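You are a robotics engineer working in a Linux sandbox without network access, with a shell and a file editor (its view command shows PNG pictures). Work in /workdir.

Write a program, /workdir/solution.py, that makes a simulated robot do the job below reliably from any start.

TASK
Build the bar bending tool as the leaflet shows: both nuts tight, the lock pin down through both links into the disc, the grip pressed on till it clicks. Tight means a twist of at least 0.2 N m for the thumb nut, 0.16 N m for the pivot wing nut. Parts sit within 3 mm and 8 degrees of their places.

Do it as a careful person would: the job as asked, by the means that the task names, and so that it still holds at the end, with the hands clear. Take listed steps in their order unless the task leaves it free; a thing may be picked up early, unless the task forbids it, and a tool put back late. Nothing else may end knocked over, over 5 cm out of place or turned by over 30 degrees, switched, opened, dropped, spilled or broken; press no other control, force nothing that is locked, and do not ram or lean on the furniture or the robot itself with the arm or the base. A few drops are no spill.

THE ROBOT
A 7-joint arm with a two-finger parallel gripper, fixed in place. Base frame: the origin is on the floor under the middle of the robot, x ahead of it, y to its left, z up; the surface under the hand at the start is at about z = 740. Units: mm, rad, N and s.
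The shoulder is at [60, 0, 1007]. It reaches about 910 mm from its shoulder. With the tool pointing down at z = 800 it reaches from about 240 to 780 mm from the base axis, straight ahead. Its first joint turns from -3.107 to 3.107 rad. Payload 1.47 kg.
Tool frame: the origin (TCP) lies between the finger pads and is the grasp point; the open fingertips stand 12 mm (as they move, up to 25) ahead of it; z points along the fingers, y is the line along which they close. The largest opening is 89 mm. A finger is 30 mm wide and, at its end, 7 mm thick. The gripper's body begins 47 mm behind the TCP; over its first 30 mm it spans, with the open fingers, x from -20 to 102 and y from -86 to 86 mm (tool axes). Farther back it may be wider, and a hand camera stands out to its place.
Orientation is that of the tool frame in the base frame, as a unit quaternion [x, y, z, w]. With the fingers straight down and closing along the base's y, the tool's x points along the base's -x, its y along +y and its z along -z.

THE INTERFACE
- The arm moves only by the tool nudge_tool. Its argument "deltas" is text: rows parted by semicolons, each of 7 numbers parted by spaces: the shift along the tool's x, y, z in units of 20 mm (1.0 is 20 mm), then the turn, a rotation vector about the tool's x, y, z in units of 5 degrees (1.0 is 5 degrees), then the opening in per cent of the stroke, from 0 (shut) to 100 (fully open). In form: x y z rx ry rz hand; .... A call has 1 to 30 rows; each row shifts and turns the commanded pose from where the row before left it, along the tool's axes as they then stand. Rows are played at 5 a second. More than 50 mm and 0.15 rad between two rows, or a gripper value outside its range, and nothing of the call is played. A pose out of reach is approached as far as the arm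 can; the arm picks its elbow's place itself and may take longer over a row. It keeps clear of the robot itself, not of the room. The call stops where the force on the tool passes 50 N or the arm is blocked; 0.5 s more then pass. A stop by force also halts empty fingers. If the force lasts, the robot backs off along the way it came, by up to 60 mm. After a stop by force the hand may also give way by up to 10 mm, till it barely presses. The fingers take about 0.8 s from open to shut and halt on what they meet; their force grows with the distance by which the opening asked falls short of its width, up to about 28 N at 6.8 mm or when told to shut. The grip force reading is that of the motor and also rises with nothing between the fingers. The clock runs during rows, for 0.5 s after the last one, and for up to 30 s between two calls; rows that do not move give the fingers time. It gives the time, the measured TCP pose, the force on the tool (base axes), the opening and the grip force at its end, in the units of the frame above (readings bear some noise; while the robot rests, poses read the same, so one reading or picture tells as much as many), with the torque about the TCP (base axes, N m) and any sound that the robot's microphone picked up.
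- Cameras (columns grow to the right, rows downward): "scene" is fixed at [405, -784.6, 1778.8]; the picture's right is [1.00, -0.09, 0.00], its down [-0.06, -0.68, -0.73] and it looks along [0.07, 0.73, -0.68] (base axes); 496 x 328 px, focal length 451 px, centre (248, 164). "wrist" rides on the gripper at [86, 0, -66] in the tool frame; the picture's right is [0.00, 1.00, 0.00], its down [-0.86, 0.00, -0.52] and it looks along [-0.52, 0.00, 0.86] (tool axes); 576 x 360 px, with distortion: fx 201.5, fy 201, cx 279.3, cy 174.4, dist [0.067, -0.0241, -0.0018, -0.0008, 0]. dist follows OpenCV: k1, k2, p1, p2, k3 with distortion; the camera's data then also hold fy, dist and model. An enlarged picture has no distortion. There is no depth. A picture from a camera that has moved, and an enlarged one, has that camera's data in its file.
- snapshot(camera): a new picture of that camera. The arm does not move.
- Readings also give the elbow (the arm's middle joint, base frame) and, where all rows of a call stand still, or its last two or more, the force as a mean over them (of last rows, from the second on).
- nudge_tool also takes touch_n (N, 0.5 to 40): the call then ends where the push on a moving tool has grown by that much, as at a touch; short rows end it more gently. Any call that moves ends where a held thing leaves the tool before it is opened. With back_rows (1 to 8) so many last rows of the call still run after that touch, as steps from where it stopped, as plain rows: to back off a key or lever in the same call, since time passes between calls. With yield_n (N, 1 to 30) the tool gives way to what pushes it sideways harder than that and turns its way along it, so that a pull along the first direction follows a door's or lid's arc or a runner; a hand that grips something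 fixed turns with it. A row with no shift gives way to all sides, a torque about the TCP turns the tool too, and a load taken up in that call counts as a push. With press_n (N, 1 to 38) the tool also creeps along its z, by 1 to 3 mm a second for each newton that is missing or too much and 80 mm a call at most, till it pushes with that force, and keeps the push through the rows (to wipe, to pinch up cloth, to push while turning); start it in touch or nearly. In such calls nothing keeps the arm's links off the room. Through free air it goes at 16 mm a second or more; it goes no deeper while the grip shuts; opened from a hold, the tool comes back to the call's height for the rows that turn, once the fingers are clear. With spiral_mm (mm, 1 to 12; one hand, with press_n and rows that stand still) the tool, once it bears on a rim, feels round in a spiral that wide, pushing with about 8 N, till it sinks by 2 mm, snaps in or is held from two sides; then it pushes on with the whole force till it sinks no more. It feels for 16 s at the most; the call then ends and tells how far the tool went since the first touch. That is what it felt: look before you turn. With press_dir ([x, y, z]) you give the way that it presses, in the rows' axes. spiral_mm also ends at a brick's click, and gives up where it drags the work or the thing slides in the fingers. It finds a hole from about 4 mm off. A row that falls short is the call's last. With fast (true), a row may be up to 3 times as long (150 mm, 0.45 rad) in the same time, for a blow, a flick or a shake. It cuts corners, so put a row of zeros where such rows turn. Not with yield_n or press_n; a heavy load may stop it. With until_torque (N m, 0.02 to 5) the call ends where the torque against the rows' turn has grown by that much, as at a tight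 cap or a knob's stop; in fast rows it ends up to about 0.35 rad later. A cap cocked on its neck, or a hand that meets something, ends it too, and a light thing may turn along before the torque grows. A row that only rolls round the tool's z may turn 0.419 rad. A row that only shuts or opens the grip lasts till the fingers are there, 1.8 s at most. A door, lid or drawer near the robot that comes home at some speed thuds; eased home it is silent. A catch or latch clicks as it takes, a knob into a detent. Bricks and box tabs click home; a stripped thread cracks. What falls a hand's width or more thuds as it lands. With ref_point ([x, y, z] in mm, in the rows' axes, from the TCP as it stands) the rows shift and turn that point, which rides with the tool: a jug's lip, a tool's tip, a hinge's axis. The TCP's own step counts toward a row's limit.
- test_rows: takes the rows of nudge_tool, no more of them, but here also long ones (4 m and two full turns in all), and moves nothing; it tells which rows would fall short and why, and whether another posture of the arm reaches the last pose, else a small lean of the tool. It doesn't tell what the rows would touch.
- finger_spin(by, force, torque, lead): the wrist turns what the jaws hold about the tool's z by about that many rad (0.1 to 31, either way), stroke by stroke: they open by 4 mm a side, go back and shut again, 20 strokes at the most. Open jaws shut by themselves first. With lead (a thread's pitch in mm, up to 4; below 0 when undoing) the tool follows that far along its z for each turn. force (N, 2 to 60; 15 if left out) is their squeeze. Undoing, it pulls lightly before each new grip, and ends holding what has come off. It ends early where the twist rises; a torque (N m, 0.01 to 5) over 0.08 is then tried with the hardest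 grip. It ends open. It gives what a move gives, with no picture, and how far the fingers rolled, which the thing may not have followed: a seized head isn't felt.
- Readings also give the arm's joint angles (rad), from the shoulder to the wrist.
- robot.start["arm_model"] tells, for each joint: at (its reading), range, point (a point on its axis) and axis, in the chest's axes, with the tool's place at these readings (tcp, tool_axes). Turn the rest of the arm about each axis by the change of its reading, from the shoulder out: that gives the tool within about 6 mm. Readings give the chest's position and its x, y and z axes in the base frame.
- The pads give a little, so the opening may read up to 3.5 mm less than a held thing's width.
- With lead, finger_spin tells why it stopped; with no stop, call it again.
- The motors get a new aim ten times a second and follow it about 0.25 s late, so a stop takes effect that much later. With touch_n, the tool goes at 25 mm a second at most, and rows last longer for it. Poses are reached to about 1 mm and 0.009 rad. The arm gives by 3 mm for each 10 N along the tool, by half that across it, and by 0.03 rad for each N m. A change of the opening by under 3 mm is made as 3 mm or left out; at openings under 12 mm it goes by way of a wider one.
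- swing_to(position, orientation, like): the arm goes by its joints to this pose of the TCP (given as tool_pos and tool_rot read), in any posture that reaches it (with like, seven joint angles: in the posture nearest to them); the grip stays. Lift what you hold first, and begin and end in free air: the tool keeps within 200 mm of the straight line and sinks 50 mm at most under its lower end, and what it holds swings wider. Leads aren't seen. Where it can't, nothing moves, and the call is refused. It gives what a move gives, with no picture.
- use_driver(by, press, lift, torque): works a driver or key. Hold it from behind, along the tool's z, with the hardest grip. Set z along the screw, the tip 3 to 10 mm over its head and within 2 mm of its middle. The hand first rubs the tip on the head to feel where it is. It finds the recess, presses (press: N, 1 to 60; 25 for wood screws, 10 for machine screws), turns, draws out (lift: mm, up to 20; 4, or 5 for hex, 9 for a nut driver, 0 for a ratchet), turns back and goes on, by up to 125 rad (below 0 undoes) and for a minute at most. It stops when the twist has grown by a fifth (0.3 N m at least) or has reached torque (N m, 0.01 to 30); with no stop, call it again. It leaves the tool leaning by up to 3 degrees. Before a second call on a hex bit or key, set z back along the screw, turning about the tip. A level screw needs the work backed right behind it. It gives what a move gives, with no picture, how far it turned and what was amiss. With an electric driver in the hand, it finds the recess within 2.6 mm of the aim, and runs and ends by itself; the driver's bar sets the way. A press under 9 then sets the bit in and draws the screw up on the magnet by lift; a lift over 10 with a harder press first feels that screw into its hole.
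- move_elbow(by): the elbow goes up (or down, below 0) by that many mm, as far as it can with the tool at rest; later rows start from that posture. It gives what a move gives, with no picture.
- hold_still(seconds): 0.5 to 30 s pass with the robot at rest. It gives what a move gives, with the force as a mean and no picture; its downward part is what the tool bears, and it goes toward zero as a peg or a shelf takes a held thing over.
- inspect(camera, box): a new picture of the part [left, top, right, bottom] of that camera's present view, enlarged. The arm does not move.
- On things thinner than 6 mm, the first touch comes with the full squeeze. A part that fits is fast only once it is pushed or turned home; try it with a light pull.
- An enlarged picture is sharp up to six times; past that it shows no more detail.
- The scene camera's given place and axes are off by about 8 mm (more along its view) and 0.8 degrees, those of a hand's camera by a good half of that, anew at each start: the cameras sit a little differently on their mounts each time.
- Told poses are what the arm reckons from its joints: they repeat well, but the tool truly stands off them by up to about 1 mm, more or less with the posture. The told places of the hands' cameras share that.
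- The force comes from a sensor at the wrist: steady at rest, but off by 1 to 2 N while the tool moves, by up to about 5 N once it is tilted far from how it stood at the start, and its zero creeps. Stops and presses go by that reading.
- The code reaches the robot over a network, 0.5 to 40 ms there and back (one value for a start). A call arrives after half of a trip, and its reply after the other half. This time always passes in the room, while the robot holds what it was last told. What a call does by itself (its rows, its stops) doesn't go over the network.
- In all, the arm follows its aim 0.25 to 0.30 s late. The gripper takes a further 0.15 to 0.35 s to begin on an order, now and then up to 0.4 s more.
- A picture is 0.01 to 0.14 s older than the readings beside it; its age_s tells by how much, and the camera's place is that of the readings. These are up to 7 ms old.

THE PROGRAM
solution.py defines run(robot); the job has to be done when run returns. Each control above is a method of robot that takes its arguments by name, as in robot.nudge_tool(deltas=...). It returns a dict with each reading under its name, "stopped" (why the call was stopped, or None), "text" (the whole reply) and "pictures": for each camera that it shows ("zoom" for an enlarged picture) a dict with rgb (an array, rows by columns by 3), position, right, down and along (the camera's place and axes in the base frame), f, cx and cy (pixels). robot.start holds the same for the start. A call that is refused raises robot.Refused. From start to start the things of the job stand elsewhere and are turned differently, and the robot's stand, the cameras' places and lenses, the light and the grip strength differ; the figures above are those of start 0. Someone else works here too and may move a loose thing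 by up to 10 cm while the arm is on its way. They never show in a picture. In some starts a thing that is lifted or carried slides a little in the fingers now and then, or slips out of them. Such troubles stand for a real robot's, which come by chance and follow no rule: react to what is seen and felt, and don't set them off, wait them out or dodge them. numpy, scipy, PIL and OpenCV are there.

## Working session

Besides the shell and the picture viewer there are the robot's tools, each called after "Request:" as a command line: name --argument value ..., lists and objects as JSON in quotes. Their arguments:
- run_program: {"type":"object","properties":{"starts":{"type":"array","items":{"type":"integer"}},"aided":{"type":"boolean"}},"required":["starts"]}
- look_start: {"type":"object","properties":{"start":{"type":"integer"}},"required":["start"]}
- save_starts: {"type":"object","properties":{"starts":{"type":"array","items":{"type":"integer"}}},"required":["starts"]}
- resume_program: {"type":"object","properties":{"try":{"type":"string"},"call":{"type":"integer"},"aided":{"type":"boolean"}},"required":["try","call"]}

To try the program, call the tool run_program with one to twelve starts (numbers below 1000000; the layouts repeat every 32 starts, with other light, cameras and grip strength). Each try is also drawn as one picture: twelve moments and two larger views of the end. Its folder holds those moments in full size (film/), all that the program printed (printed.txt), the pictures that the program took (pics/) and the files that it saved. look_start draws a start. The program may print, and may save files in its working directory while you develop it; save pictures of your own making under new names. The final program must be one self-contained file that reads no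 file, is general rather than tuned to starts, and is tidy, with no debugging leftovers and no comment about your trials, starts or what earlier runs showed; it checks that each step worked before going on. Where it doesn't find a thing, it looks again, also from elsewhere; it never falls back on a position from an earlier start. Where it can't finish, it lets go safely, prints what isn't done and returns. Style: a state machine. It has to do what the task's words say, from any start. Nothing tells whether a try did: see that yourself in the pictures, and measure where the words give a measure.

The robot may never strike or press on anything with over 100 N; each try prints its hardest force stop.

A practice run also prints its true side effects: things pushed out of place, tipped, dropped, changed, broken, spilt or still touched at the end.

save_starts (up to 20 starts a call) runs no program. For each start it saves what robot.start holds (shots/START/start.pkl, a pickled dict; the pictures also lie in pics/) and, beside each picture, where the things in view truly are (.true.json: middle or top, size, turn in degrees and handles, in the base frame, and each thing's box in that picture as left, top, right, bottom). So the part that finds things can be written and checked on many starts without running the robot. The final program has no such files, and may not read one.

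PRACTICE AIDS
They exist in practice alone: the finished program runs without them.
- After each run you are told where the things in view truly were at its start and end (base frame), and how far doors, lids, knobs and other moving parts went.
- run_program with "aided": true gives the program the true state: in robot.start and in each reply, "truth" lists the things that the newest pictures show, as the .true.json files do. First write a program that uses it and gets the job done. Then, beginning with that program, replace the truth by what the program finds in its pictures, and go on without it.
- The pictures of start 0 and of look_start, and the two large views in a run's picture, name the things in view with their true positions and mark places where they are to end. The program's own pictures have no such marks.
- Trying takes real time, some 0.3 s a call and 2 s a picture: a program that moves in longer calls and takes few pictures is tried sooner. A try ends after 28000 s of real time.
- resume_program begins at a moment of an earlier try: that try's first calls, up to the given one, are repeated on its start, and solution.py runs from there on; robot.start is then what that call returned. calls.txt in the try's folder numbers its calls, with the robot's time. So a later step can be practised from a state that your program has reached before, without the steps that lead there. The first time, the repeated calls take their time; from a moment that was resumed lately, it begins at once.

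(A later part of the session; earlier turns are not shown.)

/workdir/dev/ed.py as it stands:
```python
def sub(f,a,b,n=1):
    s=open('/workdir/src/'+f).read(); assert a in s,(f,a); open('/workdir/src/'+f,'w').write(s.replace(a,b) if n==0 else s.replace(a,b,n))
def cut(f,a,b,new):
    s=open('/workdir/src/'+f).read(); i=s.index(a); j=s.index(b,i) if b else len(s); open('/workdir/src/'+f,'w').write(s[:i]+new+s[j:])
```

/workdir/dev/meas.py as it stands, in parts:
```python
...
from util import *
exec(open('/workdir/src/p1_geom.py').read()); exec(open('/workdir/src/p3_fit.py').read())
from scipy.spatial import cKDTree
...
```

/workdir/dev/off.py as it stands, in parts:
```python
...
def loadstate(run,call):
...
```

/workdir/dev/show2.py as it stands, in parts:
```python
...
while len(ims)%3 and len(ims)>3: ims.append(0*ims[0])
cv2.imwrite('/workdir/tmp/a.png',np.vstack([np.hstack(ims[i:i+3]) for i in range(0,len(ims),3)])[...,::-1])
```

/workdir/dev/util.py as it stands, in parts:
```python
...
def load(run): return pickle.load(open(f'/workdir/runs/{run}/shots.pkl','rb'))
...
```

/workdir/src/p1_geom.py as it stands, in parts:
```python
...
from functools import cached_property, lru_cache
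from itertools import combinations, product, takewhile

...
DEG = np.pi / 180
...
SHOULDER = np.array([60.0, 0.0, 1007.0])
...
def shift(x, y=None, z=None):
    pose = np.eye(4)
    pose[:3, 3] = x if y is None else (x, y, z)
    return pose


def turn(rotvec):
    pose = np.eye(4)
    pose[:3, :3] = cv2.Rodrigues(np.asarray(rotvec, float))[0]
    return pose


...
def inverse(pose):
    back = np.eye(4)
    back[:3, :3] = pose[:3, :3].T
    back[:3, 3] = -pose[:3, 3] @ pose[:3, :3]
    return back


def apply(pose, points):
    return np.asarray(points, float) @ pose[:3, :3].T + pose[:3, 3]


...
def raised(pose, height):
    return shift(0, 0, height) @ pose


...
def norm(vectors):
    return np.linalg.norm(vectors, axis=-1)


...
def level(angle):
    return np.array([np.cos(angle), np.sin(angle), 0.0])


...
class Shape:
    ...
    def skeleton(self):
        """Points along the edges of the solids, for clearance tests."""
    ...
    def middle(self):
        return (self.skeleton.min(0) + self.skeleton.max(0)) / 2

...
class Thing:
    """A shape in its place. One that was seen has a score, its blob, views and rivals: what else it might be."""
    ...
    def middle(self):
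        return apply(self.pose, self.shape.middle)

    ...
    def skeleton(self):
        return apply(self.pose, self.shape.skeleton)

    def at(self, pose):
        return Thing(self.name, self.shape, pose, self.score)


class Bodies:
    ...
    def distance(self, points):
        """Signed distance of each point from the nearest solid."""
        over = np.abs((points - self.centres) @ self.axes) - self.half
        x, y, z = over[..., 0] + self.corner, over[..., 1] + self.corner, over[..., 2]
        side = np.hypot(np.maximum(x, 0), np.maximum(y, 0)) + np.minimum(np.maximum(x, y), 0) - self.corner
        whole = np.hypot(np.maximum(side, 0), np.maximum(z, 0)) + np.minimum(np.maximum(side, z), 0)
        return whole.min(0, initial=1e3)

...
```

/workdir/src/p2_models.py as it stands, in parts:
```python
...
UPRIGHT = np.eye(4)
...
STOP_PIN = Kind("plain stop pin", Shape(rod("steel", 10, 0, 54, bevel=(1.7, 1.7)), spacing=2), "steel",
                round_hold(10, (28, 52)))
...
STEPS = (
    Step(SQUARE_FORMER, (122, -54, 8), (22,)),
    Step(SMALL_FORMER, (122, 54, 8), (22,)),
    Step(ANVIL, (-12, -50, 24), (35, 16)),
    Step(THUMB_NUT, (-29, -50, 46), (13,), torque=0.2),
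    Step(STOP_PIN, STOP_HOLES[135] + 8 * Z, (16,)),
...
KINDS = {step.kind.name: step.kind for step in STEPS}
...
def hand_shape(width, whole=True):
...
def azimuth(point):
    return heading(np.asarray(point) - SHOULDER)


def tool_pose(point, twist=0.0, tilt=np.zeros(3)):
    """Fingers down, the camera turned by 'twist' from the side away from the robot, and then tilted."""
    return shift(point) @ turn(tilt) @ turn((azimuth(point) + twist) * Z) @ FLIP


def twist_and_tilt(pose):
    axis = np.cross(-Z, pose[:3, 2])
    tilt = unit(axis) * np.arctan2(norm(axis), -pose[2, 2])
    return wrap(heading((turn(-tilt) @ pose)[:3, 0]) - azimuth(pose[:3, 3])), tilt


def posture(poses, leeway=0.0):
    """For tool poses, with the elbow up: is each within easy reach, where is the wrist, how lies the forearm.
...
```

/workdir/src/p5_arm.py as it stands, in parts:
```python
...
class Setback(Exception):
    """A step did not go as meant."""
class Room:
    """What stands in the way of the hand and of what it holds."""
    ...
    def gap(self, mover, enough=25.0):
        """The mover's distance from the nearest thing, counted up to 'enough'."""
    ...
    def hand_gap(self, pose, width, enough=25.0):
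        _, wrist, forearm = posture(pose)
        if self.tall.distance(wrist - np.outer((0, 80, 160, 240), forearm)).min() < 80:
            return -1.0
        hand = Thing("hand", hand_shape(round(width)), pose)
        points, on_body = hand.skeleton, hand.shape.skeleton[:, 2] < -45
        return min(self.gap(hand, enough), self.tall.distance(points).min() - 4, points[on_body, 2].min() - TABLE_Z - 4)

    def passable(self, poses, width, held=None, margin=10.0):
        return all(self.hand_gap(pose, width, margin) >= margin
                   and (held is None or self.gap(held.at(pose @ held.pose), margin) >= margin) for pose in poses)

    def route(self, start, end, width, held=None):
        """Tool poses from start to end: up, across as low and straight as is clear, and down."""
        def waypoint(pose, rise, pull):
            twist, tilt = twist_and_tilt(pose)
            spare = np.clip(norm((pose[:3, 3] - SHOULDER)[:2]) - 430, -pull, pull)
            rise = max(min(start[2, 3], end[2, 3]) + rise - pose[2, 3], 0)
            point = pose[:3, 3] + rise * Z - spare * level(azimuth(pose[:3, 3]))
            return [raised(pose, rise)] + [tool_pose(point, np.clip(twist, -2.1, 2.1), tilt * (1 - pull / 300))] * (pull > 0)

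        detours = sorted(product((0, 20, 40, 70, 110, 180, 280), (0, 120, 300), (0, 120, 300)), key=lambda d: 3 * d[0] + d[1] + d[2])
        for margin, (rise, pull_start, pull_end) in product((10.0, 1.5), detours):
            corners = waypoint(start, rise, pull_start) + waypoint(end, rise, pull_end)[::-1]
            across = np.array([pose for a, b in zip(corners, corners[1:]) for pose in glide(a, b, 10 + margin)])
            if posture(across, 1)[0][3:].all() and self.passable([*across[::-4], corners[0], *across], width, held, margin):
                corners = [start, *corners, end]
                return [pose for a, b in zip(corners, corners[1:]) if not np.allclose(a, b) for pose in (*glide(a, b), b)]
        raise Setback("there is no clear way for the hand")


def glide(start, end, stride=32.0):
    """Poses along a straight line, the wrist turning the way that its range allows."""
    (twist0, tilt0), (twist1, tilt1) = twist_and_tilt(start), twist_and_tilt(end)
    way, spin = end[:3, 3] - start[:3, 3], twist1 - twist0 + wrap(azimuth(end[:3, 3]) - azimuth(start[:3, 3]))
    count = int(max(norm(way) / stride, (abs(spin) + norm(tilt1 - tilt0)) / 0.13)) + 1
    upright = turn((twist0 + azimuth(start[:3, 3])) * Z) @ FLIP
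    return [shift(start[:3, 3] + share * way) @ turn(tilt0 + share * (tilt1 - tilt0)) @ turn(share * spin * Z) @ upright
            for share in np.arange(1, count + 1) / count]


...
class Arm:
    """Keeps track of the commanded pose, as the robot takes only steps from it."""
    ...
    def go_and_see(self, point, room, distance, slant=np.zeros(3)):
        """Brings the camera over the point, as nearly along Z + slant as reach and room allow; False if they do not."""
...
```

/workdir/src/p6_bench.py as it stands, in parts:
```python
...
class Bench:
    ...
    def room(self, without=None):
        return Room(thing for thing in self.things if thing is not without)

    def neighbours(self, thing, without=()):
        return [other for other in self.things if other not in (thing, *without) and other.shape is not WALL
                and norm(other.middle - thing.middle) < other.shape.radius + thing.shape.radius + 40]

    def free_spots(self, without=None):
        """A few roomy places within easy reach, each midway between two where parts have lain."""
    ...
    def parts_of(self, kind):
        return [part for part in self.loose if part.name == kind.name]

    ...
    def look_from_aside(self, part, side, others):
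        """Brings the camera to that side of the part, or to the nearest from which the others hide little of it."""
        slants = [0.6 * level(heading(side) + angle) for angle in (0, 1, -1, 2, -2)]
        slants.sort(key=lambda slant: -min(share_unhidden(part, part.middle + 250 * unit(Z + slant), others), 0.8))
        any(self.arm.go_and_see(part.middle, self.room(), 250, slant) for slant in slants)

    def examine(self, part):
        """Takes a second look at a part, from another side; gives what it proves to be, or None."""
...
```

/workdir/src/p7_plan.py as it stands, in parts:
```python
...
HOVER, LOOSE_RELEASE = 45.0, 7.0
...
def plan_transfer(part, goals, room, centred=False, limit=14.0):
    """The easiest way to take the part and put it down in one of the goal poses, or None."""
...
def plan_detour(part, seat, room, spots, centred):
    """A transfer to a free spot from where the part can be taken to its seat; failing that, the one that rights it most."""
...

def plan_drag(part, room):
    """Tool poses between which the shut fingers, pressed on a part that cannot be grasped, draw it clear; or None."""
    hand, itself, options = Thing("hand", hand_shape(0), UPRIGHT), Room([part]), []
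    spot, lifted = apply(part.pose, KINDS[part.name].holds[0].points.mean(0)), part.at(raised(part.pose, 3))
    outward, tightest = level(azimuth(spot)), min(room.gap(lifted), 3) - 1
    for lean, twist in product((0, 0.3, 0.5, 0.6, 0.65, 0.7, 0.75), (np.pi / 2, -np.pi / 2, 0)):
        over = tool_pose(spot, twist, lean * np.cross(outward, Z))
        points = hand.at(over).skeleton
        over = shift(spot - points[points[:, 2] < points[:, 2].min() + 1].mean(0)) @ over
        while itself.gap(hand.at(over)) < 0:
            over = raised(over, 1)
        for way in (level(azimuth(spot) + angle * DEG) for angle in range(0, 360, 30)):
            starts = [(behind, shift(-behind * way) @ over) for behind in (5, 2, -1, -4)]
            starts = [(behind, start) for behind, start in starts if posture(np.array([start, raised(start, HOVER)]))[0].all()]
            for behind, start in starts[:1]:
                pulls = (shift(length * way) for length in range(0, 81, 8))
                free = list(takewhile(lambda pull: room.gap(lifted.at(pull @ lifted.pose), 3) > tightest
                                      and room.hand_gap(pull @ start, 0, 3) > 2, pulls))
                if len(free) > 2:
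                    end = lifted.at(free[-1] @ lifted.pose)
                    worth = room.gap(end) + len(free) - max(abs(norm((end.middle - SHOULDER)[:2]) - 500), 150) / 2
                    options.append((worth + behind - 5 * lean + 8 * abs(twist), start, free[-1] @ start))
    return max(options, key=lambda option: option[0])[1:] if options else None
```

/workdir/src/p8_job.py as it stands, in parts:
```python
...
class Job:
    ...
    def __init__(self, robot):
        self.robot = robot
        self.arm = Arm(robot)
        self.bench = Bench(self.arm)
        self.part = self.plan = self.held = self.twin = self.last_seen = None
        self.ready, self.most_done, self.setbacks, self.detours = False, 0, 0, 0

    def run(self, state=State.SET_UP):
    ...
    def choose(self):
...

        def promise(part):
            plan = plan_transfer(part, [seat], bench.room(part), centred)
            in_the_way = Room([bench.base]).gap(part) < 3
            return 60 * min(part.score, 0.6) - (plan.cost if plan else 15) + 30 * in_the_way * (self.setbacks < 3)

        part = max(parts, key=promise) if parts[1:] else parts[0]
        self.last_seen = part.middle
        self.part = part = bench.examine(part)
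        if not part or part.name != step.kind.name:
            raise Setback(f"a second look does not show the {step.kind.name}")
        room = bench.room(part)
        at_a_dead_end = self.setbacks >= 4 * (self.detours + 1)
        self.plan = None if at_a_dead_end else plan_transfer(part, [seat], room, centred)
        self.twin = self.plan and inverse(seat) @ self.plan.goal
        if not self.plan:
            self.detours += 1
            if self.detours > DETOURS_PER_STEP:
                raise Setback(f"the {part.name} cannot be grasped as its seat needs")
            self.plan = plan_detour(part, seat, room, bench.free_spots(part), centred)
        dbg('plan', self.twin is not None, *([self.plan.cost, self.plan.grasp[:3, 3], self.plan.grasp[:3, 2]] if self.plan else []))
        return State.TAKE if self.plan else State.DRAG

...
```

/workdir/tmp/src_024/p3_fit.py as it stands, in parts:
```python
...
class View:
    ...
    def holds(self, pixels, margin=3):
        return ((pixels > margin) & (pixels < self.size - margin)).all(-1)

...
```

```bash
cd /workdir && cat > tmp/d7.py <<'E'
exec(open('/workdir/dev/off.py').read())
job=loadstate('027_start7',572); b=job.bench; plan=job.plan; arm=job.arm
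part=min(b.loose,key=lambda p:norm(p.middle-plan.part.middle)); room=b.room(part)
tool=plan.part.pose@plan.grasp
print(tool, plan.width, twist_and_tilt(tool))
for h in (0,4,20,45,60,100,150,200):
    p=raised(tool,h); _,w,f=posture(p)
    print(h, posture(p)[0], room.hand_gap(p,plan.width+10), room.tall.distance(w-np.outer((0,80,160,240),f)))
print('start',arm.aim[:3,3],room.hand_gap(arm.aim,28),twist_and_tilt(arm.aim))
print(apply(inverse(b.leaflet.pose),part.middle))
seat=b.seat(job.step)
print(plan_transfer(part,[seat],room,True))
print(plan_drag(part,room))
E
python3 tmp/d7.py; sed -n '/^LEAFLET/,/^$/p;/^WALL/,/^$/p' src/p2_models.py; sed -n '/^class Hold/,/^STEPS/p' src/p2_models.py
```

```text
[[  1.    -0.07   0.   697.11]
 [ -0.07  -1.     0.   316.98]
 [  0.     0.    -1.   766.  ]
 [  0.     0.     0.     1.  ]] 17.6 (np.float64(-0.5319144503659134), array([ 0., -0.,  0.]))
0 True 3.4621399618467095 [135.36 206.66 282.51 359.1 ]
4 True 3.4619315055310267 [137.15 208.47 284.27 360.81]
20 True 3.4619315055310267 [144.35 215.65 291.21 367.46]
45 True 3.4619315055310267 [155.67 226.67 301.64 377.23]
60 True 3.4625349336840863 [162.48 233.12 307.57 382.61]
100 False 3.840429169245411 [183.   249.39 321.4  393.96]
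150 False 9.166652884640738 [198.57 269.18 332.92 399.52]
200 False 25.0 [198.57 274.46 350.35 414.01]
start [675.4 310.  910.9] 25.0 (np.float64(-0.0006413288908189152), array([ 0.12, -0.22,  0.  ]))
[268.62  64.82  11.16]
None
None
LEAFLET = Shape(block("white", 420, 299, 0, 2, y=149.5, on=turn(62 * DEG * X)), block("white", 420, 186, 0, 2, y=97), spacing=8)
WALL = Shape(block("white", 3000, 100, 0, 1200, y=245))
WALL = Shape(block("white", 3000, 100, 0, 1200, y=245))


class Hold:
    """Where the pads can meet a part from both sides, given as points midway between them."""
    points: np.ndarray
    width: float
    across: np.ndarray
    cost: float = 0.0


def round_hold(diameter, *stretches):
    return [Hold(np.outer(np.concatenate([np.arange(z0, z1, 0.5) for z0, z1 in stretches]), Z), diameter, Y)]


def flat_hold(width, across, centre, size, cost=0.0):
    """Two flat faces of the given size: along the first and the second of the axes that lie in them."""
    axes = [axis for axis in (X, Y, Z) if not axis @ across]
    offsets = np.array(list(product(*(np.arange(0.5 - length / 2, length / 2) for length in size))))
    return [Hold(centre + offsets @ axes, width, side * across, cost) for side in (1, -1)]


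@dataclass(eq=False)
class Kind:
    """A sort of part. It looks the same 'folds' times in a turn (0: round), and upside down if 'flips'."""
    name: str
    shape: Shape
    colour: str
    holds: list
    lies: tuple = (UPRIGHT, ON_END)
    folds: int = 0
    flips: bool = True

    @cached_property
    def rests(self):
        """Its poses on a level top at z = 0, with its middle over the origin; the usual one first."""
        poses = [lie @ shift(-self.shape.middle) for lie in self.lies]
        return [raised(pose, -apply(pose, self.shape.skeleton)[:, 2].min()) for pose in poses]

    @cached_property
    def twins(self):
        """The turns that leave it looking the same, apart from those of a round part about its axis."""
        folds = max(self.folds, 1)
        overs = [UPRIGHT] + [about(self.shape.middle * Z, np.pi * X)] * self.flips
        return [turn(2 * np.pi * k / folds * Z) @ over for k in range(folds) for over in overs]

    @property
    def height(self):
        return 2 * self.shape.middle[2]


def ring_shape(colour, diameter, height, hole, bevel=0.8):
    return Shape(rod(colour, diameter, 0, height, bevel=(bevel, bevel)), bore(hole, 0, height, bevel=(1, 1)), spacing=2)


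def former_shape(diameter, flange):
    return Shape(rod("steel", diameter, 0, flange, bevel=(0.8, 0)), bore(14.6, 0, 24, bevel=(1, None)),
                 rod("steel", diameter, 24 - flange, 24, bevel=(0, 0.8)), bore(14.6, 0, 24, bevel=(None, 1)))


def grip_shape(width):
    """The grip's cross-section flattens to the width between the fingers."""
    prisms = rod("black", 25.7, 0, 52, bevel=(0.6, 0)), bore(14.6, 0, 52, bevel=(1.2, None)), rod("black", 25.7, 52, 62, bevel=(None, 2.6))
    return Shape(*(replace(prism, place=np.diag([1, min(width / 26, 1), 1, 1]) @ prism.place) for prism in prisms))


def wing(side):
    upright = shift(0, 2.25, 0) @ ON_SIDE
    return block("steel", 19, 10.6, 0, 4.5, corner=3.5, on=upright @ shift(13.9 * side, 12.8, 0) @ turn(57 * side * DEG * Z))


SQUARE_FORMER = Kind("square former", Shape(block("steel", 34, 34, 0, 24, corner=2), bore(14.7, 0, 24)), "steel",
                     flat_hold(34, Y, (0, 0, 12), (30, 24)), folds=4)
SMALL_FORMER = Kind("small former", former_shape(36, 8.8), "steel", round_hold(36, (1, 8), (16, 23)))
LARGE_FORMER = Kind("large former", former_shape(48, 8.2), "steel", round_hold(48, (1, 8), (16, 23)))
ANVIL = Kind("anvil block", Shape(block("green", 64, 24, 0, 22, corner=2), bore(8.8, 0, 22, -17), bore(8.8, 0, 22, 17)),
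             "green", flat_hold(24, Y, (0, 0, 11), (30, 22)) + flat_hold(22, Z, (0, 0, 11), (24, 24), 1),
             (UPRIGHT, ON_SIDE, ON_END), folds=2)
THUMB_NUT = Kind("thumb nut", Shape(rod("brass", 14, 0, 5.7, bevel=(0, None)), bore(8.5, 0, 17, bevel=(0.5, None)),
                                    rod("brass", 26, 5.7, 17), bore(8.5, 0, 17, bevel=(None, 0.5)), spacing=2),
                 "brass", round_hold(26, (6, 17)), (UPRIGHT, FLIP, ON_END, turn(43.5 * DEG * Y)), flips=False)
STOP_PIN = Kind("plain stop pin", Shape(rod("steel", 10, 0, 54, bevel=(1.7, 1.7)), spacing=2), "steel",
                round_hold(10, (28, 52)))
STOP_ROLLER = Kind("stop roller", ring_shape("black", 24, 26, 10.6), "black", round_hold(24, (1, 25)))
LINK = Kind("lever link", Shape(block("red", 154, 28, 0, 8, 62, corner=8), bore(14.4, 0, 8), bore(8.6, 0, 8, 66),
                                *(bore(10.4, 0, 8, x) for x in (45, 96, 124))),
            "red", [hold for x in (70, 55, 85, 40, 105, 20) for hold in flat_hold(28, Y, (x, 0, 4), (30, 8), abs(x - 65) / 15)],
            (UPRIGHT,), folds=1)
SHOULDERED_PIN = Kind("shouldered pin", Shape(rod("steel", 10, 0, 7.5, bevel=(1.65, 0)), rod("steel", 10, 31.5, 39, bevel=(0, 1.65)),
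                                              rod("steel", 14, 7.5, 31.5, bevel=(0.4, 0.4)), spacing=2),
                      "steel", round_hold(14, (8, 31)))
PRESSURE_ROLLER = Kind("pressure roller", ring_shape("brass", 30, 23.5, 14.6), "brass", round_hold(30, (1, 22.5)))
HANDLE = Kind("lever handle", Shape(block("red", 56, 24, 0, 23.6, 14), bore(14.5, 0, 23.6), bore(14.5, 0, 23.6, 28),
                                    block("red", 82, 19.8, 0, 9.8, 83), rod("steel", 14, 9.8, 62, 110, bevel=(0, 2))),
              "red", flat_hold(24, Y, (27, 0, 12), (30, 23)) + flat_hold(23.6, Z, (27, 0, 11.8), (30, 24), 1)
              + flat_hold(19.8, Y, (62, 0, 5), (30, 9), 2) + flat_hold(14, X, (110, 0, 42), (1, 34), 3),
              (UPRIGHT, ON_SIDE, inverse(ON_SIDE)), folds=1, flips=False)
WASHER = Kind("thrust washer", ring_shape("brass", 28, 8, 14.6, 0.6), "brass", round_hold(28, (1, 7.5)))
WING_NUT = Kind("wing nut", Shape(rod("steel", 17.6, 0, 12, bevel=(0.5, 0.8)), bore(8.5, 0, 12, bevel=(0.6, 0.6)),
                                  wing(1), wing(-1), spacing=2),
                "steel", flat_hold(17.6, Y, (0, 0, 6), (1, 11)) + flat_hold(44, X, (0, 0, 17), (4, 5), 1),
                (UPRIGHT, FLIP, turn(115 * DEG * X), ON_SIDE), folds=2, flips=False)
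LOCK_PIN = Kind("lock pin", Shape(rod("steel", 8, 0, 53, bevel=(1.8, None)), rod("red", 14, 53, 58, bevel=(0, None)),
                                  rod("red", 20, 58, 72, bevel=(1.5, 2.5)), spacing=2),
                "red", round_hold(20, (59.5, 69.5)) + flat_hold(72, Z, (0, 0, 36), (4, 4), 2),
                (turn(84.2 * DEG * Y), FLIP), flips=False)
GRIP = Kind("grip", grip_shape(26), "black", round_hold(26, (26, 59)) + flat_hold(62, Z, (0, 0, 31), (18, 18), 1),
            (ON_END, UPRIGHT, FLIP), flips=False)


@dataclass(eq=False)
class Step:
    """A part's seat in the base's frame, and the heights over it at which it meets a pin or a hole.

    It is first lowered to 'pause' over the seat; there, one that 'steers' can swing the lever."""
    kind: Kind
    seat: tuple
    entries: tuple
    torque: float = 0.0
    pause: float = 0.0
    steers: bool = False

    @property
    def on_lever(self):
        return self.kind is LINK or self.seat[1] == 0 < self.seat[0]


STEPS = (
```

```bash
cd /workdir && cat dev/t_chain.py; nproc; ls runs | tail -40 | tr '\n' ' '; ls shots | tr '\n' ' '; sed -n '/^STEPS/,/^$/p' src/p2_models.py
```

```text
exec(open('/workdir/dev/off.py').read())
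def desc(plan):
    t0,t1=[twist_and_tilt(p@plan.grasp) for p in (plan.part.pose,plan.goal)]
    return 'c%.1f %.0f/%.0f z%.1f'%(plan.cost,norm(t0[1])/DEG,norm(t1[1])/DEG,plan.goal[2,2])
run=sys.argv[1]; job=loadstate(run,100); b=job.bench; rng=np.random.default_rng(int(sys.argv[2]))
b.built=0; seen=set()
for step in STEPS:
    c=b.parts_of(step.kind)
    if c: b.loose.remove(c[0])
    if step.kind not in seen:
        seen.add(step.kind)
        for rest in step.kind.rests[1:]:
            T=time.time()
            part=Thing(step.kind.name,step.kind.shape,shift(b.free_spots()[rng.integers(4)]+rng.normal(0,15,3)*(1,1,0))@turn(rng.uniform(0,6.3)*Z)@rest)
            out=[]
            for _ in range(4):
                plan=plan_transfer(part,[b.seat(step)],b.room(),step.torque>0)
                if plan: out.append('OK '+desc(plan)); break
                plan=plan_detour(part,b.seat(step),b.room(),b.free_spots(),step.torque>0)
                if not plan: out.append('DRAG'); break
                out.append(desc(plan)); part=part.at(plan.goal)
            print(step.kind.name,'%.1f'%rest[2,2],' > '.join(out),'%.0fs'%(time.time()-T),flush=True)
    b.built+=1
2
021_start0 021_start1 021_start4 021_start5 021_start6 021_start8 022_start12 022_start13 022_start4 022_start5 023_start12 023_start6 024_start0 024_start12 024_start3 024_start6 024_start7 024_start9 025_start1 025_start14 025_start15 025_start2 025_start6 025_start8 026_start10 026_start11 026_start14 026_start15 026_start16 026_start17 026_start4 026_start6 027_start0 027_start10 027_start16 027_start3 027_start4 027_start5 027_start6 027_start7 0 1 10 11 2 3 4 5 6 7 8 9 STEPS = (
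    Step(SQUARE_FORMER, (122, -54, 8), (22,)),
    Step(SMALL_FORMER, (122, 54, 8), (22,)),
    Step(ANVIL, (-12, -50, 24), (35, 16)),
    Step(THUMB_NUT, (-29, -50, 46), (13,), torque=0.2),
    Step(STOP_PIN, STOP_HOLES[135] + 8 * Z, (16,)),
    Step(STOP_PIN, STOP_HOLES[-45] + 8 * Z, (16,)),
    Step(STOP_ROLLER, STOP_HOLES[135] + 24 * Z, (38,)),
    Step(STOP_ROLLER, STOP_HOLES[-45] + 24 * Z, (38,)),
    Step(LINK, (0, 0, 24), (61.5, 48.5), steers=True),
    Step(LARGE_FORMER, (0, 0, 32), (53.5, 40.5)),
    Step(SHOULDERED_PIN, (45, 0, 24.5), (7.5,)),
    Step(SHOULDERED_PIN, (96, 0, 24.5), (7.5,), steers=True),
    Step(SHOULDERED_PIN, (124, 0, 24.5), (7.5,), steers=True),
    Step(PRESSURE_ROLLER, (45, 0, 32), (31.5, 24)),
    Step(HANDLE, (96, 0, 32), (31.5, 24), steers=True),
    Step(LINK, (0, 0, 56), (29.5, 16.5, 7.5), steers=True),
    Step(WASHER, (0, 0, 64), (21.5, 8.5)),
    Step(WING_NUT, (0, 0, 72.5), (13,), torque=0.16),
    Step(LOCK_PIN, (66, 0, 11), (53, 21, 13), pause=15.5, steers=True),
    Step(GRIP, (206, 0, 42), (52,), pause=20),
)
PITCH = 1.25
HANDLE_PIVOT = (110, 0, 0)
KINDS = {step.kind.name: step.kind for step in STEPS}
```

```bash
cd /workdir && cat > tmp/reg.py <<'E'
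exec(open('/workdir/dev/off.py').read())
import os,re
import matplotlib; matplotlib.use('Agg'); import matplotlib.pyplot as plt
runs={}
for d in sorted(os.listdir('/workdir/runs')):
    if d>='019' and os.path.exists(f'/workdir/runs/{d}/states.pkl'): runs[int(d.split('start')[1])%32]=d
print(runs)
E
python3 tmp/reg.py 2>&1 | tail -3
```

```text
    import matplotlib; matplotlib.use('Agg'); import matplotlib.pyplot as plt
    ^^^^^^^^^^^^^^^^^
ModuleNotFoundError: No module named 'matplotlib'
```

```bash
cd /workdir && cat > dev/lay.py <<'E'
exec(open('/workdir/dev/off.py').read())
import os
RUNS={}
for d in sorted(os.listdir('/workdir/runs')):
    if '021'<=d<'028' and os.path.exists(f'/workdir/runs/{d}/states.pkl'): RUNS[int(d.split('start')[1])%32]=d
def first_state(n):
    st=pickle.load(open(f'/workdir/runs/{RUNS[n]}/states.pkl','rb'))
    return loadstate(RUNS[n],min(k for k in st if st[k][3]=='CHOOSE'))
E
cat > tmp/reg.py <<'E'
exec(open('/workdir/dev/lay.py').read())
im=np.full((1000,1400,3),255,np.uint8); P=lambda p:(int(700+p[0]),int(250-p[1]))
for n in sorted(RUNS):
    b=first_state(n).bench; L=inverse(b.leaflet.pose)
    for p in b.loose:
        q=apply(L,p.middle); cv2.putText(im,''.join(w[0] for w in p.name.split()),P(q),0,0.4,(0,0,200) if 'lever' in p.name else (0,0,0),1)
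    cv2.putText(im,str(n),P(apply(L,SHOULDER)),0,0.5,(200,0,0),2)
    for t in (b.base,b.rack,b.leaflet):
        for q in apply(L,t.skeleton): cv2.circle(im,P(q),0,(0,180,0))
cv2.imwrite('/workdir/tmp/a.png',im[:,100:1300]); print(sorted(RUNS))
E
python3 tmp/reg.py 2>&1 | tail -3
```

```text
[0, 1, 2, 3, 4, 5, 6, 7, 8, 9, 10, 11, 12, 13, 14, 15, 16, 17]
```

View /workdir/tmp/a.png

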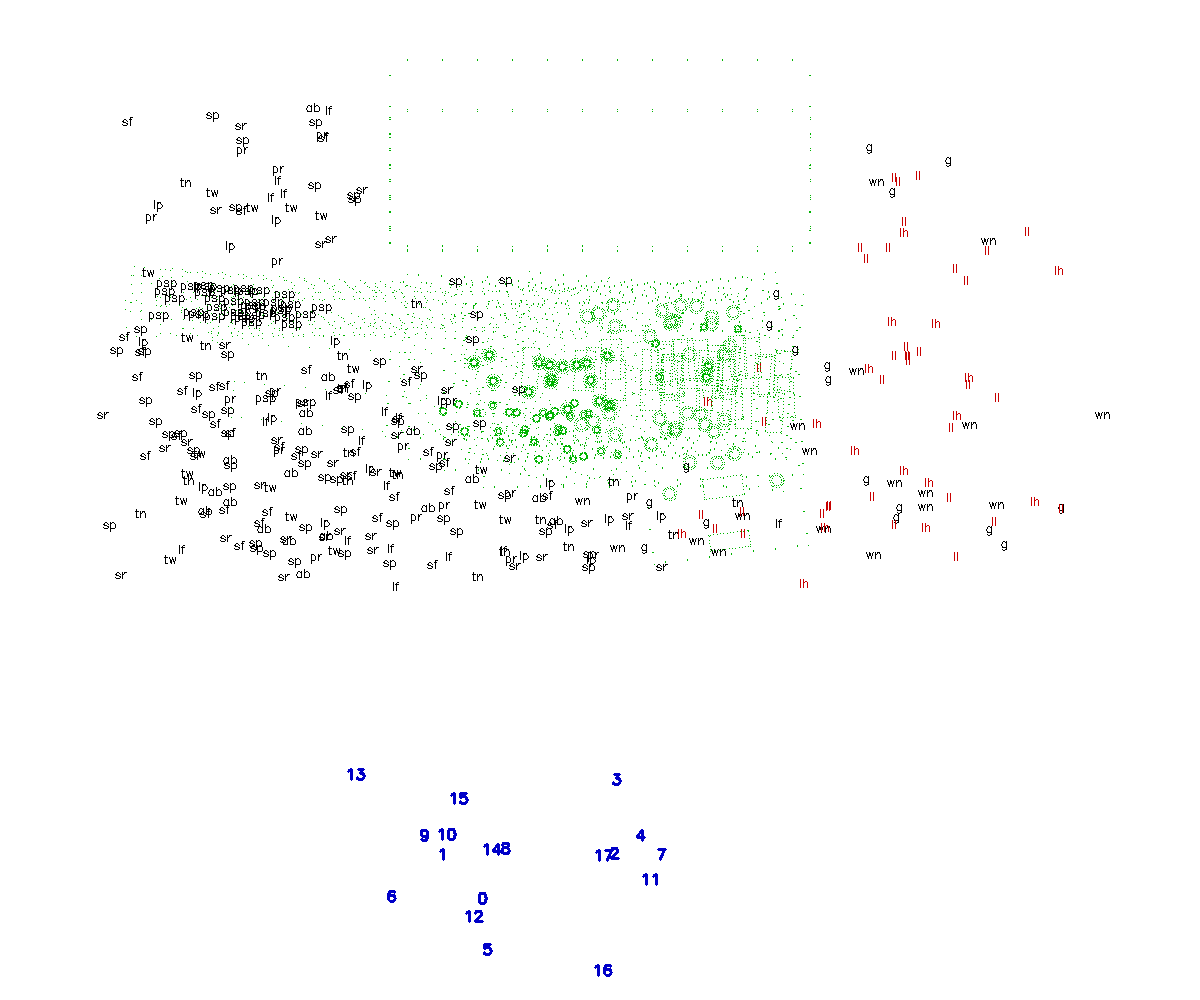

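```bash
cd /workdir && cp -r src tmp/src_027 && cat > tmp/e.py <<'E'
exec(open('/workdir/dev/ed.py').read())
cut('p5_arm.py','    def route(self, start, end, width, held=None):','def glide(','''    def sidestep(self, pose, width, held):
        """The pose farthest from the tall things that a short, clear, level step reaches."""
        hand = Thing("hand", hand_shape(round(width)), pose)
        steps = [shift(length * level(angle * DEG)) @ pose for length, angle in product((80, 40), range(0, 360, 20))]
        steps.sort(key=lambda step: -self.tall.distance(hand.at(step).skeleton).min())
        return next((step for step in steps if posture(step, 1)[0] and self.passable(glide(pose, step, 8), width, held, 1.0)), pose)

    def overpass(self, start, end, width, held):
        """The corners of a way up, across as low and straight as is clear, and down; None if there is none."""
        def waypoint(pose, rise, pull):
            twist, tilt = twist_and_tilt(pose)
            spare = np.clip(norm((pose[:3, 3] - SHOULDER)[:2]) - 430, -pull, pull)
            rise = max(min(start[2, 3], end[2, 3]) + rise - pose[2, 3], 0)
            point = pose[:3, 3] + rise * Z - spare * level(azimuth(pose[:3, 3]))
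            return [raised(pose, rise)] + [tool_pose(point, np.clip(twist, -2.1, 2.1), tilt * (1 - pull / 300))] * (pull > 0)

        detours = sorted(product((0, 20, 40, 70, 110, 180, 280), (0, 120, 300), (0, 120, 300)), key=lambda d: 3 * d[0] + d[1] + d[2])
        for margin, (rise, pull_start, pull_end) in product((10.0, 1.5), detours):
            corners = waypoint(start, rise, pull_start) + waypoint(end, rise, pull_end)[::-1]
            across = np.array([pose for a, b in zip(corners, corners[1:]) for pose in glide(a, b, 10 + margin)])
            if posture(across, 1)[0][3:].all() and self.passable([*across[::-4], corners[0], *across], width, held, margin):
                return [start, *corners, end]
        return None

    def route(self, start, end, width, held=None):
        """Tool poses from start to end; where they are cramped, the way begins or ends with a step aside."""
        for aside in product((False, True), repeat=2):
            first, last = (self.sidestep(pose, width, held) if step else pose for pose, step in zip((start, end), aside))
            corners = self.overpass(first, last, width, held)
            if corners:
                corners = [start, *corners, end]
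                return [pose for a, b in zip(corners, corners[1:]) if not np.allclose(a, b) for pose in (*glide(a, b), b)]
        raise Setback("there is no clear way for the hand")


''')
E
python3 tmp/e.py
cat > dev/t_shuffle.py <<'E'
exec(open('/workdir/dev/lay.py').read())
def dbg(*a,**k): pass
rng=np.random.default_rng(int(sys.argv[1])); N=int(sys.argv[2])
pool=[]
for n in RUNS:
    b=first_state(n).bench
    pool+=[(p.name,inverse(b.leaflet.pose)@p.pose,apply(inverse(b.leaflet.pose),p.middle)) for p in b.loose if p.name!='plain stop pin' and p.score>0.5]
RIGHT=('lever link','lever handle','wing nut','grip')
def travel(s,pose,room,held=None):
    room.route(s.aim,pose,max(s.width,s.opening),held); s.aim=s.pose=pose; s.width=s.opening
Arm.travel=travel
def chain(job,step,part,out):
    b,arm=job.bench,job.arm
    for _ in range(6):
        b.loose.append(part)
        out.append('look'); 
        if not arm.go_and_see(part.middle,b.room(),340): out.append('NOVIEW')
        b.look_from_aside(part,level(azimuth(part.middle))*rng.choice((-1,1)),b.neighbours(part))
        room=b.room(part); seat=b.seat(step)
        plan=plan_transfer(part,[seat],room,step.torque>0); final=bool(plan)
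        plan=plan or plan_detour(part,seat,room,b.free_spots(part),step.torque>0)
        if not plan:
            out[-1]='drag'; way=plan_drag(part,room)
            if not way: raise Setback('no drag')
            arm.travel(raised(way[0],HOVER),b.room()); arm.aim=raised(way[1],HOVER); b.loose.remove(part)
            part=part.at(shift((way[1]-way[0])[:3,3])@part.pose); continue
        out[-1]='take'; arm.opening=plan.width+10; arm.travel(raised(plan.part.pose@plan.grasp,HOVER),room); b.loose.remove(part)
        arm.opening=arm.width=plan.width; held=part.at(inverse(plan.grasp))
        out[-1]='seat' if final else 'aside'; arm.travel(raised(plan.goal@plan.grasp,max(step.entries[0]+14,HOVER) if final else HOVER),room,held)
        if final: return
        arm.aim=raised(plan.goal@plan.grasp,HOVER+15); part=part.at(plan.goal)
    raise Setback('too long')
def case(n,k,pose):
    job=first_state(n); b=job.bench; step=STEPS[k]; b.done=list(STEPS[:k])
    for s in STEPS[:k+1]:
        c=b.parts_of(s.kind)
        if c: b.loose.remove(c[0])
    part=Thing(step.kind.name,step.kind.shape,pose)
    b.loose=[p for p in b.loose if Room([p]).gap(part)>20]
    job.arm.aim=job.arm.pose=tool_pose(b.base.pose[:3,3]+200*Z-80*b.leaflet.pose[:3,1]); job.arm.width=job.arm.opening=0
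    return job,step,part
if __name__=='__main__' and N:
  done=0
  while done<N:
    n=rng.choice(list(RUNS)); k=rng.integers(20); kind=STEPS[k].kind
    if kind is STOP_PIN: continue
    b=first_state(n).bench
    same=[p for p in pool if p[0]==kind.name]; side=[p for p in pool if (p[0] in RIGHT)==(kind.name in RIGHT)]
    _,pose,mid=same[rng.integers(len(same))]; at=side[rng.integers(len(side))][2]+rng.normal(0,10,3)
    pose=b.leaflet.pose@shift(at[0],at[1],mid[2])@turn(rng.uniform(0,6.3)*Z)@shift(-mid)@pose
    part=Thing(kind.name,kind.shape,pose); r=norm((part.middle-SHOULDER)[:2])
    if r>880 or not (r>700 or r<290 or at[1]>-60): continue
    if Room([b.base,b.rack,b.leaflet]).gap(part)<15: continue
    job,step,part=case(n,k,pose); out=[]; T=time.time()
    try: chain(job,step,part,out); res='ok'
    except Setback as e:
        res='FAIL '+str(e); pickle.dump((n,k,pose),open(f'/workdir/tmp/case_{sys.argv[1]}_{done}.pkl','wb'))
    print(done,n,kind.name,at[:2].round(),'r%.0f'%r,'>'.join(out),res,'%.0fs'%(time.time()-T),flush=True); done+=1
E
export OMP_NUM_THREADS=1 OPENBLAS_NUM_THREADS=1; (timeout 500 python3 dev/t_shuffle.py 1 200 > tmp/sh1.txt 2>&1 &) ; timeout 500 python3 dev/t_shuffle.py 2 200 > tmp/sh2.txt 2>&1; wc -l tmp/sh?.txt; grep -v " ok " tmp/sh?.txt
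```

```text
  174 tmp/sh1.txt
  157 tmp/sh2.txt
  331 total
tmp/sh1.txt:65 10 grip [289.  69.] r799 drag FAIL no drag 2s
tmp/sh1.txt:80 4 shouldered pin [-465.  127.] r875 drag FAIL no drag 1s
tmp/sh1.txt:83 9 grip [278. 105.] r833 drag FAIL no drag 2s
tmp/sh1.txt:90 16 square former [-444.   34.] r875 drag FAIL no drag 1s
tmp/sh1.txt:105 11 lock pin [-274.  126.] r823 drag FAIL no drag 1s
tmp/sh1.txt:108 5 lever link [314.  51.] r870 drag FAIL no drag 3s
tmp/sh1.txt:144 6 lock pin [-300.  141.] r797 drag FAIL no drag 1s
tmp/sh1.txt:169 6 lock pin [-282.  129.] r783 drag FAIL no drag 1s
tmp/sh2.txt:2 12 lever link [447. -23.] r872 drag FAIL no drag 4s
tmp/sh2.txt:60 0 wing nut [252.  97.] r839 drag FAIL no drag 1s
tmp/sh2.txt:93 0 grip [289.  67.] r830 drag FAIL no drag 2s
tmp/sh2.txt:98 12 large former [-265.  138.] r820 take FAIL there is no clear way for the hand 2s
tmp/sh2.txt:122 0 grip [345.  89.] r877 drag FAIL no drag 2s
tmp/sh2.txt:126 0 wing nut [344.  81.] r870 drag FAIL no drag 1s
tmp/sh2.txt:133 15 grip [280. 100.] r783 drag FAIL no drag 6s
```

```bash
cd /workdir && cat > tmp/reg.py <<'E'
exec(open('/workdir/dev/lay.py').read())
rows=[]
for n in sorted(RUNS):
    b=first_state(n).bench; L=inverse(b.leaflet.pose)
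    for p in b.loose: rows.append((round(norm((p.middle-SHOULDER)[:2])),round(norm((p.pose[:3,3]-SHOULDER)[:2])),round(norm(p.middle[:2])),n,p.name,apply(L,p.middle)[:2].round().tolist()))
rows.sort(key=lambda r:r[0])
for r in rows[:5]+rows[-14:]: print(r)
E
python3 tmp/reg.py
```

```text
(216, 216, 275, 3, 'shouldered pin', [-18.0, -321.0])
(226, 226, 286, 13, 'stop roller', [-233.0, -304.0])
(252, 252, 308, 13, 'shouldered pin', [-351.0, -296.0])
(277, 277, 304, 15, 'thumb nut', [-38.0, -300.0])
(280, 269, 338, 3, 'lever link', [98.0, -268.0])
(779, 779, 830, 3, 'shouldered pin', [-394.0, 131.0])
(780, 780, 801, 10, 'small former', [-478.0, 125.0])
(788, 726, 847, 14, 'lever link', [291.0, 68.0])
(796, 793, 844, 4, 'lock pin', [-447.0, 42.0])
(796, 746, 853, 5, 'lever link', [256.0, -2.0])
(801, 842, 861, 8, 'lever handle', [454.0, -25.0])
(807, 807, 834, 5, 'thrust washer', [-395.0, 53.0])
(809, 765, 858, 9, 'lever link', [294.0, 65.0])
(812, 811, 861, 12, 'lever link', [352.0, -23.0])
(813, 831, 868, 16, 'lock pin', [-375.0, 0.0])
(824, 824, 837, 7, 'thumb nut', [-421.0, 63.0])
(825, 825, 884, 12, 'anvil block', [-294.0, 138.0])
(849, 840, 909, 6, 'lever link', [300.0, 25.0])
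(858, 805, 913, 16, 'lever link', [314.0, 71.0])
```

```bash
cd /workdir && cat > tmp/why.py <<'E'
import sys; files=sys.argv[1:]; sys.argv=['',0,0]
exec(open('/workdir/dev/t_shuffle.py').read())
for f in files:
    job,step,part=case(*pickle.load(open(f,'rb'))); b=job.bench; room=b.room(); kind=step.kind
    spot=apply(part.pose,kind.holds[0].points.mean(0)); spot[2]=part.skeleton[:,2].max(); out=level(azimuth(spot)); side=np.cross(out,Z)
    res={}
    for lean,sl,tw in product(np.arange(0,0.95,0.05),(-0.3,-0.15,0,0.15,0.3),np.arange(-120,121,30)*DEG):
        p=tool_pose(spot,tw,lean*side+sl*out)@shift(0,0,-25)
        for lw in (0,1,2):
            if posture(np.array([p,raised(p,45)]),lw)[0].all():
                g=room.hand_gap(p,0); k=(lw,sl==0)
                res.setdefault(k,[]).append((round(g,1),round(lean,2),sl,round(tw/DEG)))
    print(f[9:-4],kind.name,'r%.0f'%norm((spot-SHOULDER)[:2]),{k:(len(v),sum(x[0]>2 for x in v)) for k,v in sorted(res.items())}.__repr__().replace('np.int64','').replace('True','T').replace('False','F'))
E
python3 tmp/why.py tmp/case_*.pkl; awk '{for(i=1;i<=NF;i++) if($i~/^r[0-9]+$/){r=substr($i,2)+0; b=int(r/40)*40; n[b]++; if($0~/FAIL/)f[b]++; if($0~/drag/)d[b]++}} END{for(b in n)print b,n[b],d[b]+0,f[b]+0}' tmp/sh?.txt | sort -n
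```

```text
1_105 lock pin r819 {(0, F): (174, (0)), (0, T): (27, (0)), (1, F): (224, (0)), (1, T): (45, (0)), (2, F): (294, (0)), (2, T): (54, (0))}
1_108 lever link r870 {(1, F): (18, (13)), (1, T): (9, (6)), (2, F): (104, (58)), (2, T): (18, (12))}
1_144 lock pin r800 {(0, F): (192, (45)), (0, T): (36, (1)), (1, F): (260, (65)), (1, T): (45, (1)), (2, F): (330, (86)), (2, T): (54, (1))}
1_169 lock pin r799 {(0, F): (210, (41)), (0, T): (36, (0)), (1, F): (260, (53)), (1, T): (45, (0)), (2, F): (346, (72)), (2, T): (63, (0))}
1_65 grip r788 {(0, F): (228, (73)), (0, T): (45, (0)), (1, F): (296, (98)), (1, T): (54, (0)), (2, F): (362, (120)), (2, T): (63, (0))}
1_80 shouldered pin r875 {(1, F): (68, (66)), (1, T): (9, (9)), (2, F): (122, (116)), (2, T): (27, (27))}
1_83 grip r822 {(0, F): (158, (3)), (0, T): (27, (0)), (1, F): (224, (4)), (1, T): (36, (0)), (2, F): (274, (4)), (2, T): (54, (0))}
1_90 square former r875 {(1, F): (36, (22)), (1, T): (9, (6)), (2, F): (104, (57)), (2, T): (27, (20))}
2_122 grip r887 {(2, F): (18, (15)), (2, T): (18, (15))}
2_126 wing nut r870 {(1, F): (52, (33)), (1, T): (18, (14)), (2, F): (122, (81)), (2, T): (18, (14))}
2_133 grip r775 {(0, F): (230, (8)), (0, T): (54, (0)), (1, F): (312, (12)), (1, T): (63, (0)), (2, F): (396, (12)), (2, T): (63, (0))}
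2_2 lever link r873 {(1, F): (36, (32)), (1, T): (9, (9)), (2, F): (54, (46)), (2, T): (27, (27))}
2_60 wing nut r839 {(0, F): (120, (0)), (0, T): (18, (0)), (1, F): (174, (0)), (1, T): (36, (0)), (2, F): (244, (0)), (2, T): (45, (0))}
2_93 grip r820 {(0, F): (156, (51)), (0, T): (27, (3)), (1, F): (224, (74)), (1, T): (36, (4)), (2, F): (292, (96)), (2, T): (54, (5))}
2_98 large former r820 {(0, F): (174, (38)), (0, T): (27, (0)), (1, F): (224, (47)), (1, T): (36, (0)), (2, F): (292, (54)), (2, T): (54, (0))}
200 10 0 0
240 28 0 0
280 5 0 0
520 2 0 0
560 3 0 0
600 12 0 0
640 31 1 0
680 62 0 0
720 76 2 0
760 42 8 4
800 38 10 5
840 22 12 6
```

```bash
cd /workdir && cat > tmp/e.py <<'E'
exec(open('/workdir/dev/ed.py').read())
sub('p1_geom.py','import combinations, product','import combinations, islice, product')
cut('p7_plan.py','def plan_drag(',None,'''def remoteness(point):
    """How far a point lies outside the band in which the arm works at ease."""
    return max(abs(norm((point - SHOULDER)[:2]) - 500) - 150, 0)


def fingertip_poses(part, room):
    """Yields tool poses in which the shut fingers rest on the part, each with its cost; the easiest first."""
    hand, itself, holds = Thing("hand", hand_shape(0), UPRIGHT), Room([part]), KINDS[part.name].holds
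    spots = [(hold.cost, apply(part.pose, hold.points.mean(0))) for hold in holds if hold.width == holds[0].width]
    spot = min(spots, key=lambda option: 10 * option[0] + remoteness(option[1]))[1]
    outward = level(azimuth(spot))
    stances = [(5 * lean + 15 * abs(aside) - 12 * abs(np.sin(twist)), tool_pose(spot, twist, lean * np.cross(outward, Z) + aside * outward))
               for lean, aside, twist in product((0, 0.3, 0.5, 0.6, 0.65, 0.7, 0.75), (0, -0.25, 0.25, -0.5, 0.5), np.arange(-4, 5) * 30 * DEG)]
    for cost, over in sorted(stances, key=lambda stance: stance[0] + 10 * ~posture(stance[1])[0]):
        points = hand.at(over).skeleton
        over = shift(spot - points[points[:, 2] < points[:, 2].min() + 1].mean(0)) @ over
        while itself.gap(hand.at(over)) < 0:
            over = raised(over, 1)
        poses = np.array([over, raised(over, HOVER)])
        if posture(shift(-4 * outward) @ poses, 0.9)[0].all() and room.passable(poses, 0, margin=2):
            yield cost, over


def plan_drag(part, room):
    """Tool poses between which the shut fingers, pressed on a part that cannot be grasped, draw it clear; or None."""
    lifted, options = part.at(raised(part.pose, 3)), []
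    tightest, rolling = min(room.gap(lifted), 3) - 1, np.cross(part.pose[:3, 2], Z) * (KINDS[part.name].folds == 0)
    for (cost, over), angle in product(islice(fingertip_poses(part, room), 12), range(0, 360, 20)):
        way = level(azimuth(part.middle) + angle * DEG)
        starts = [(behind, shift(-behind * way) @ over) for behind in (5, 2, -1, -4)]
        starts = [(behind, start) for behind, start in starts if posture(np.array([start, raised(start, HOVER)]), 0.9)[0].all()]
        for behind, start in islice((option for option in starts if room.passable([option[1], raised(option[1], HOVER)], 0, margin=2)), 1):
            free = list(takewhile(lambda pull: room.gap(lifted.at(pull @ lifted.pose), 3) > tightest and room.hand_gap(pull @ start, 0, 3) > 2,
                                  (shift(length * way) for length in range(0, 81, 8))))
            if len(free) > 2:
                end = lifted.at(free[-1] @ lifted.pose)
                worth = room.gap(end) + len(free) - remoteness(end.middle) / 2 - 30 * abs(way @ rolling)
                options.append((worth + behind - cost, start, free[-1] @ start))
    return max(options, key=lambda option: option[0])[1:] if options else None


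''')
sub('p8_job.py','''        self.part = part = bench.examine(part)
        if not part or part.name != step.kind.name:
            raise Setback(f"a second look does not show the {step.kind.name}")
        room = bench.room(part)
        at_a_dead_end = self.setbacks >= 4 * (self.detours + 1)
''','''        part = bench.examine(part)
        if not part or part.name != step.kind.name:
            raise Setback(f"a second look does not show the {step.kind.name}")
        self.vain_tries = (self.vain_tries + 1) % 4 if self.part and norm(part.middle - self.part.middle) < 4 else 0
        self.part, room = part, bench.room(part)
        at_a_dead_end = self.vain_tries > 1 or self.setbacks >= 4 * (self.detours + 1)
''')
sub('p8_job.py','''            self.plan = plan_detour(part, seat, room, bench.free_spots(part), centred)
''','''            self.plan = None if self.vain_tries > 2 else plan_detour(part, seat, room, bench.free_spots(part), centred)
''')
sub('p8_job.py','''        self.ready, self.most_done, self.setbacks, self.detours = False, 0, 0, 0
''','''        self.ready = False
        self.most_done = self.setbacks = self.detours = self.vain_tries = 0
''')
E
python3 tmp/e.py
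cat > tmp/again.py <<'E'
import sys; files=sys.argv[1:]; sys.argv=['',0,0]
exec(open('/workdir/dev/t_shuffle.py').read())
for f in files:
    job,step,part=case(*pickle.load(open(f,'rb'))); out=[]; T=time.time()
    try: chain(job,step,part,out); res='ok'
    except Setback as e: res='FAIL '+str(e)
    print(f[9:-4],step.kind.name,'>'.join(out),res,'%.0fs'%(time.time()-T),flush=True)
E
export OMP_NUM_THREADS=1 OPENBLAS_NUM_THREADS=1; python3 tmp/again.py tmp/case_*.pkl
```

```text
1_105 lock pin drag>drag>aside>seat ok 20s
1_108 lever link drag>drag>drag>seat ok 15s
1_144 lock pin drag>aside>seat ok 16s
1_169 lock pin drag>aside>seat ok 16s
1_65 grip drag>drag>aside>seat ok 25s
1_80 shouldered pin drag>seat ok 6s
1_83 grip drag>seat ok 6s
1_90 square former drag>seat ok 3s
2_122 grip drag FAIL no drag 3s
2_126 wing nut drag>aside>seat ok 5s
2_133 grip drag>aside>seat ok 25s
2_2 lever link drag>drag>drag>seat ok 14s
2_60 wing nut drag>aside>seat ok 6s
2_93 grip drag>aside>seat ok 20s
2_98 large former take FAIL there is no clear way for the hand 2s
```

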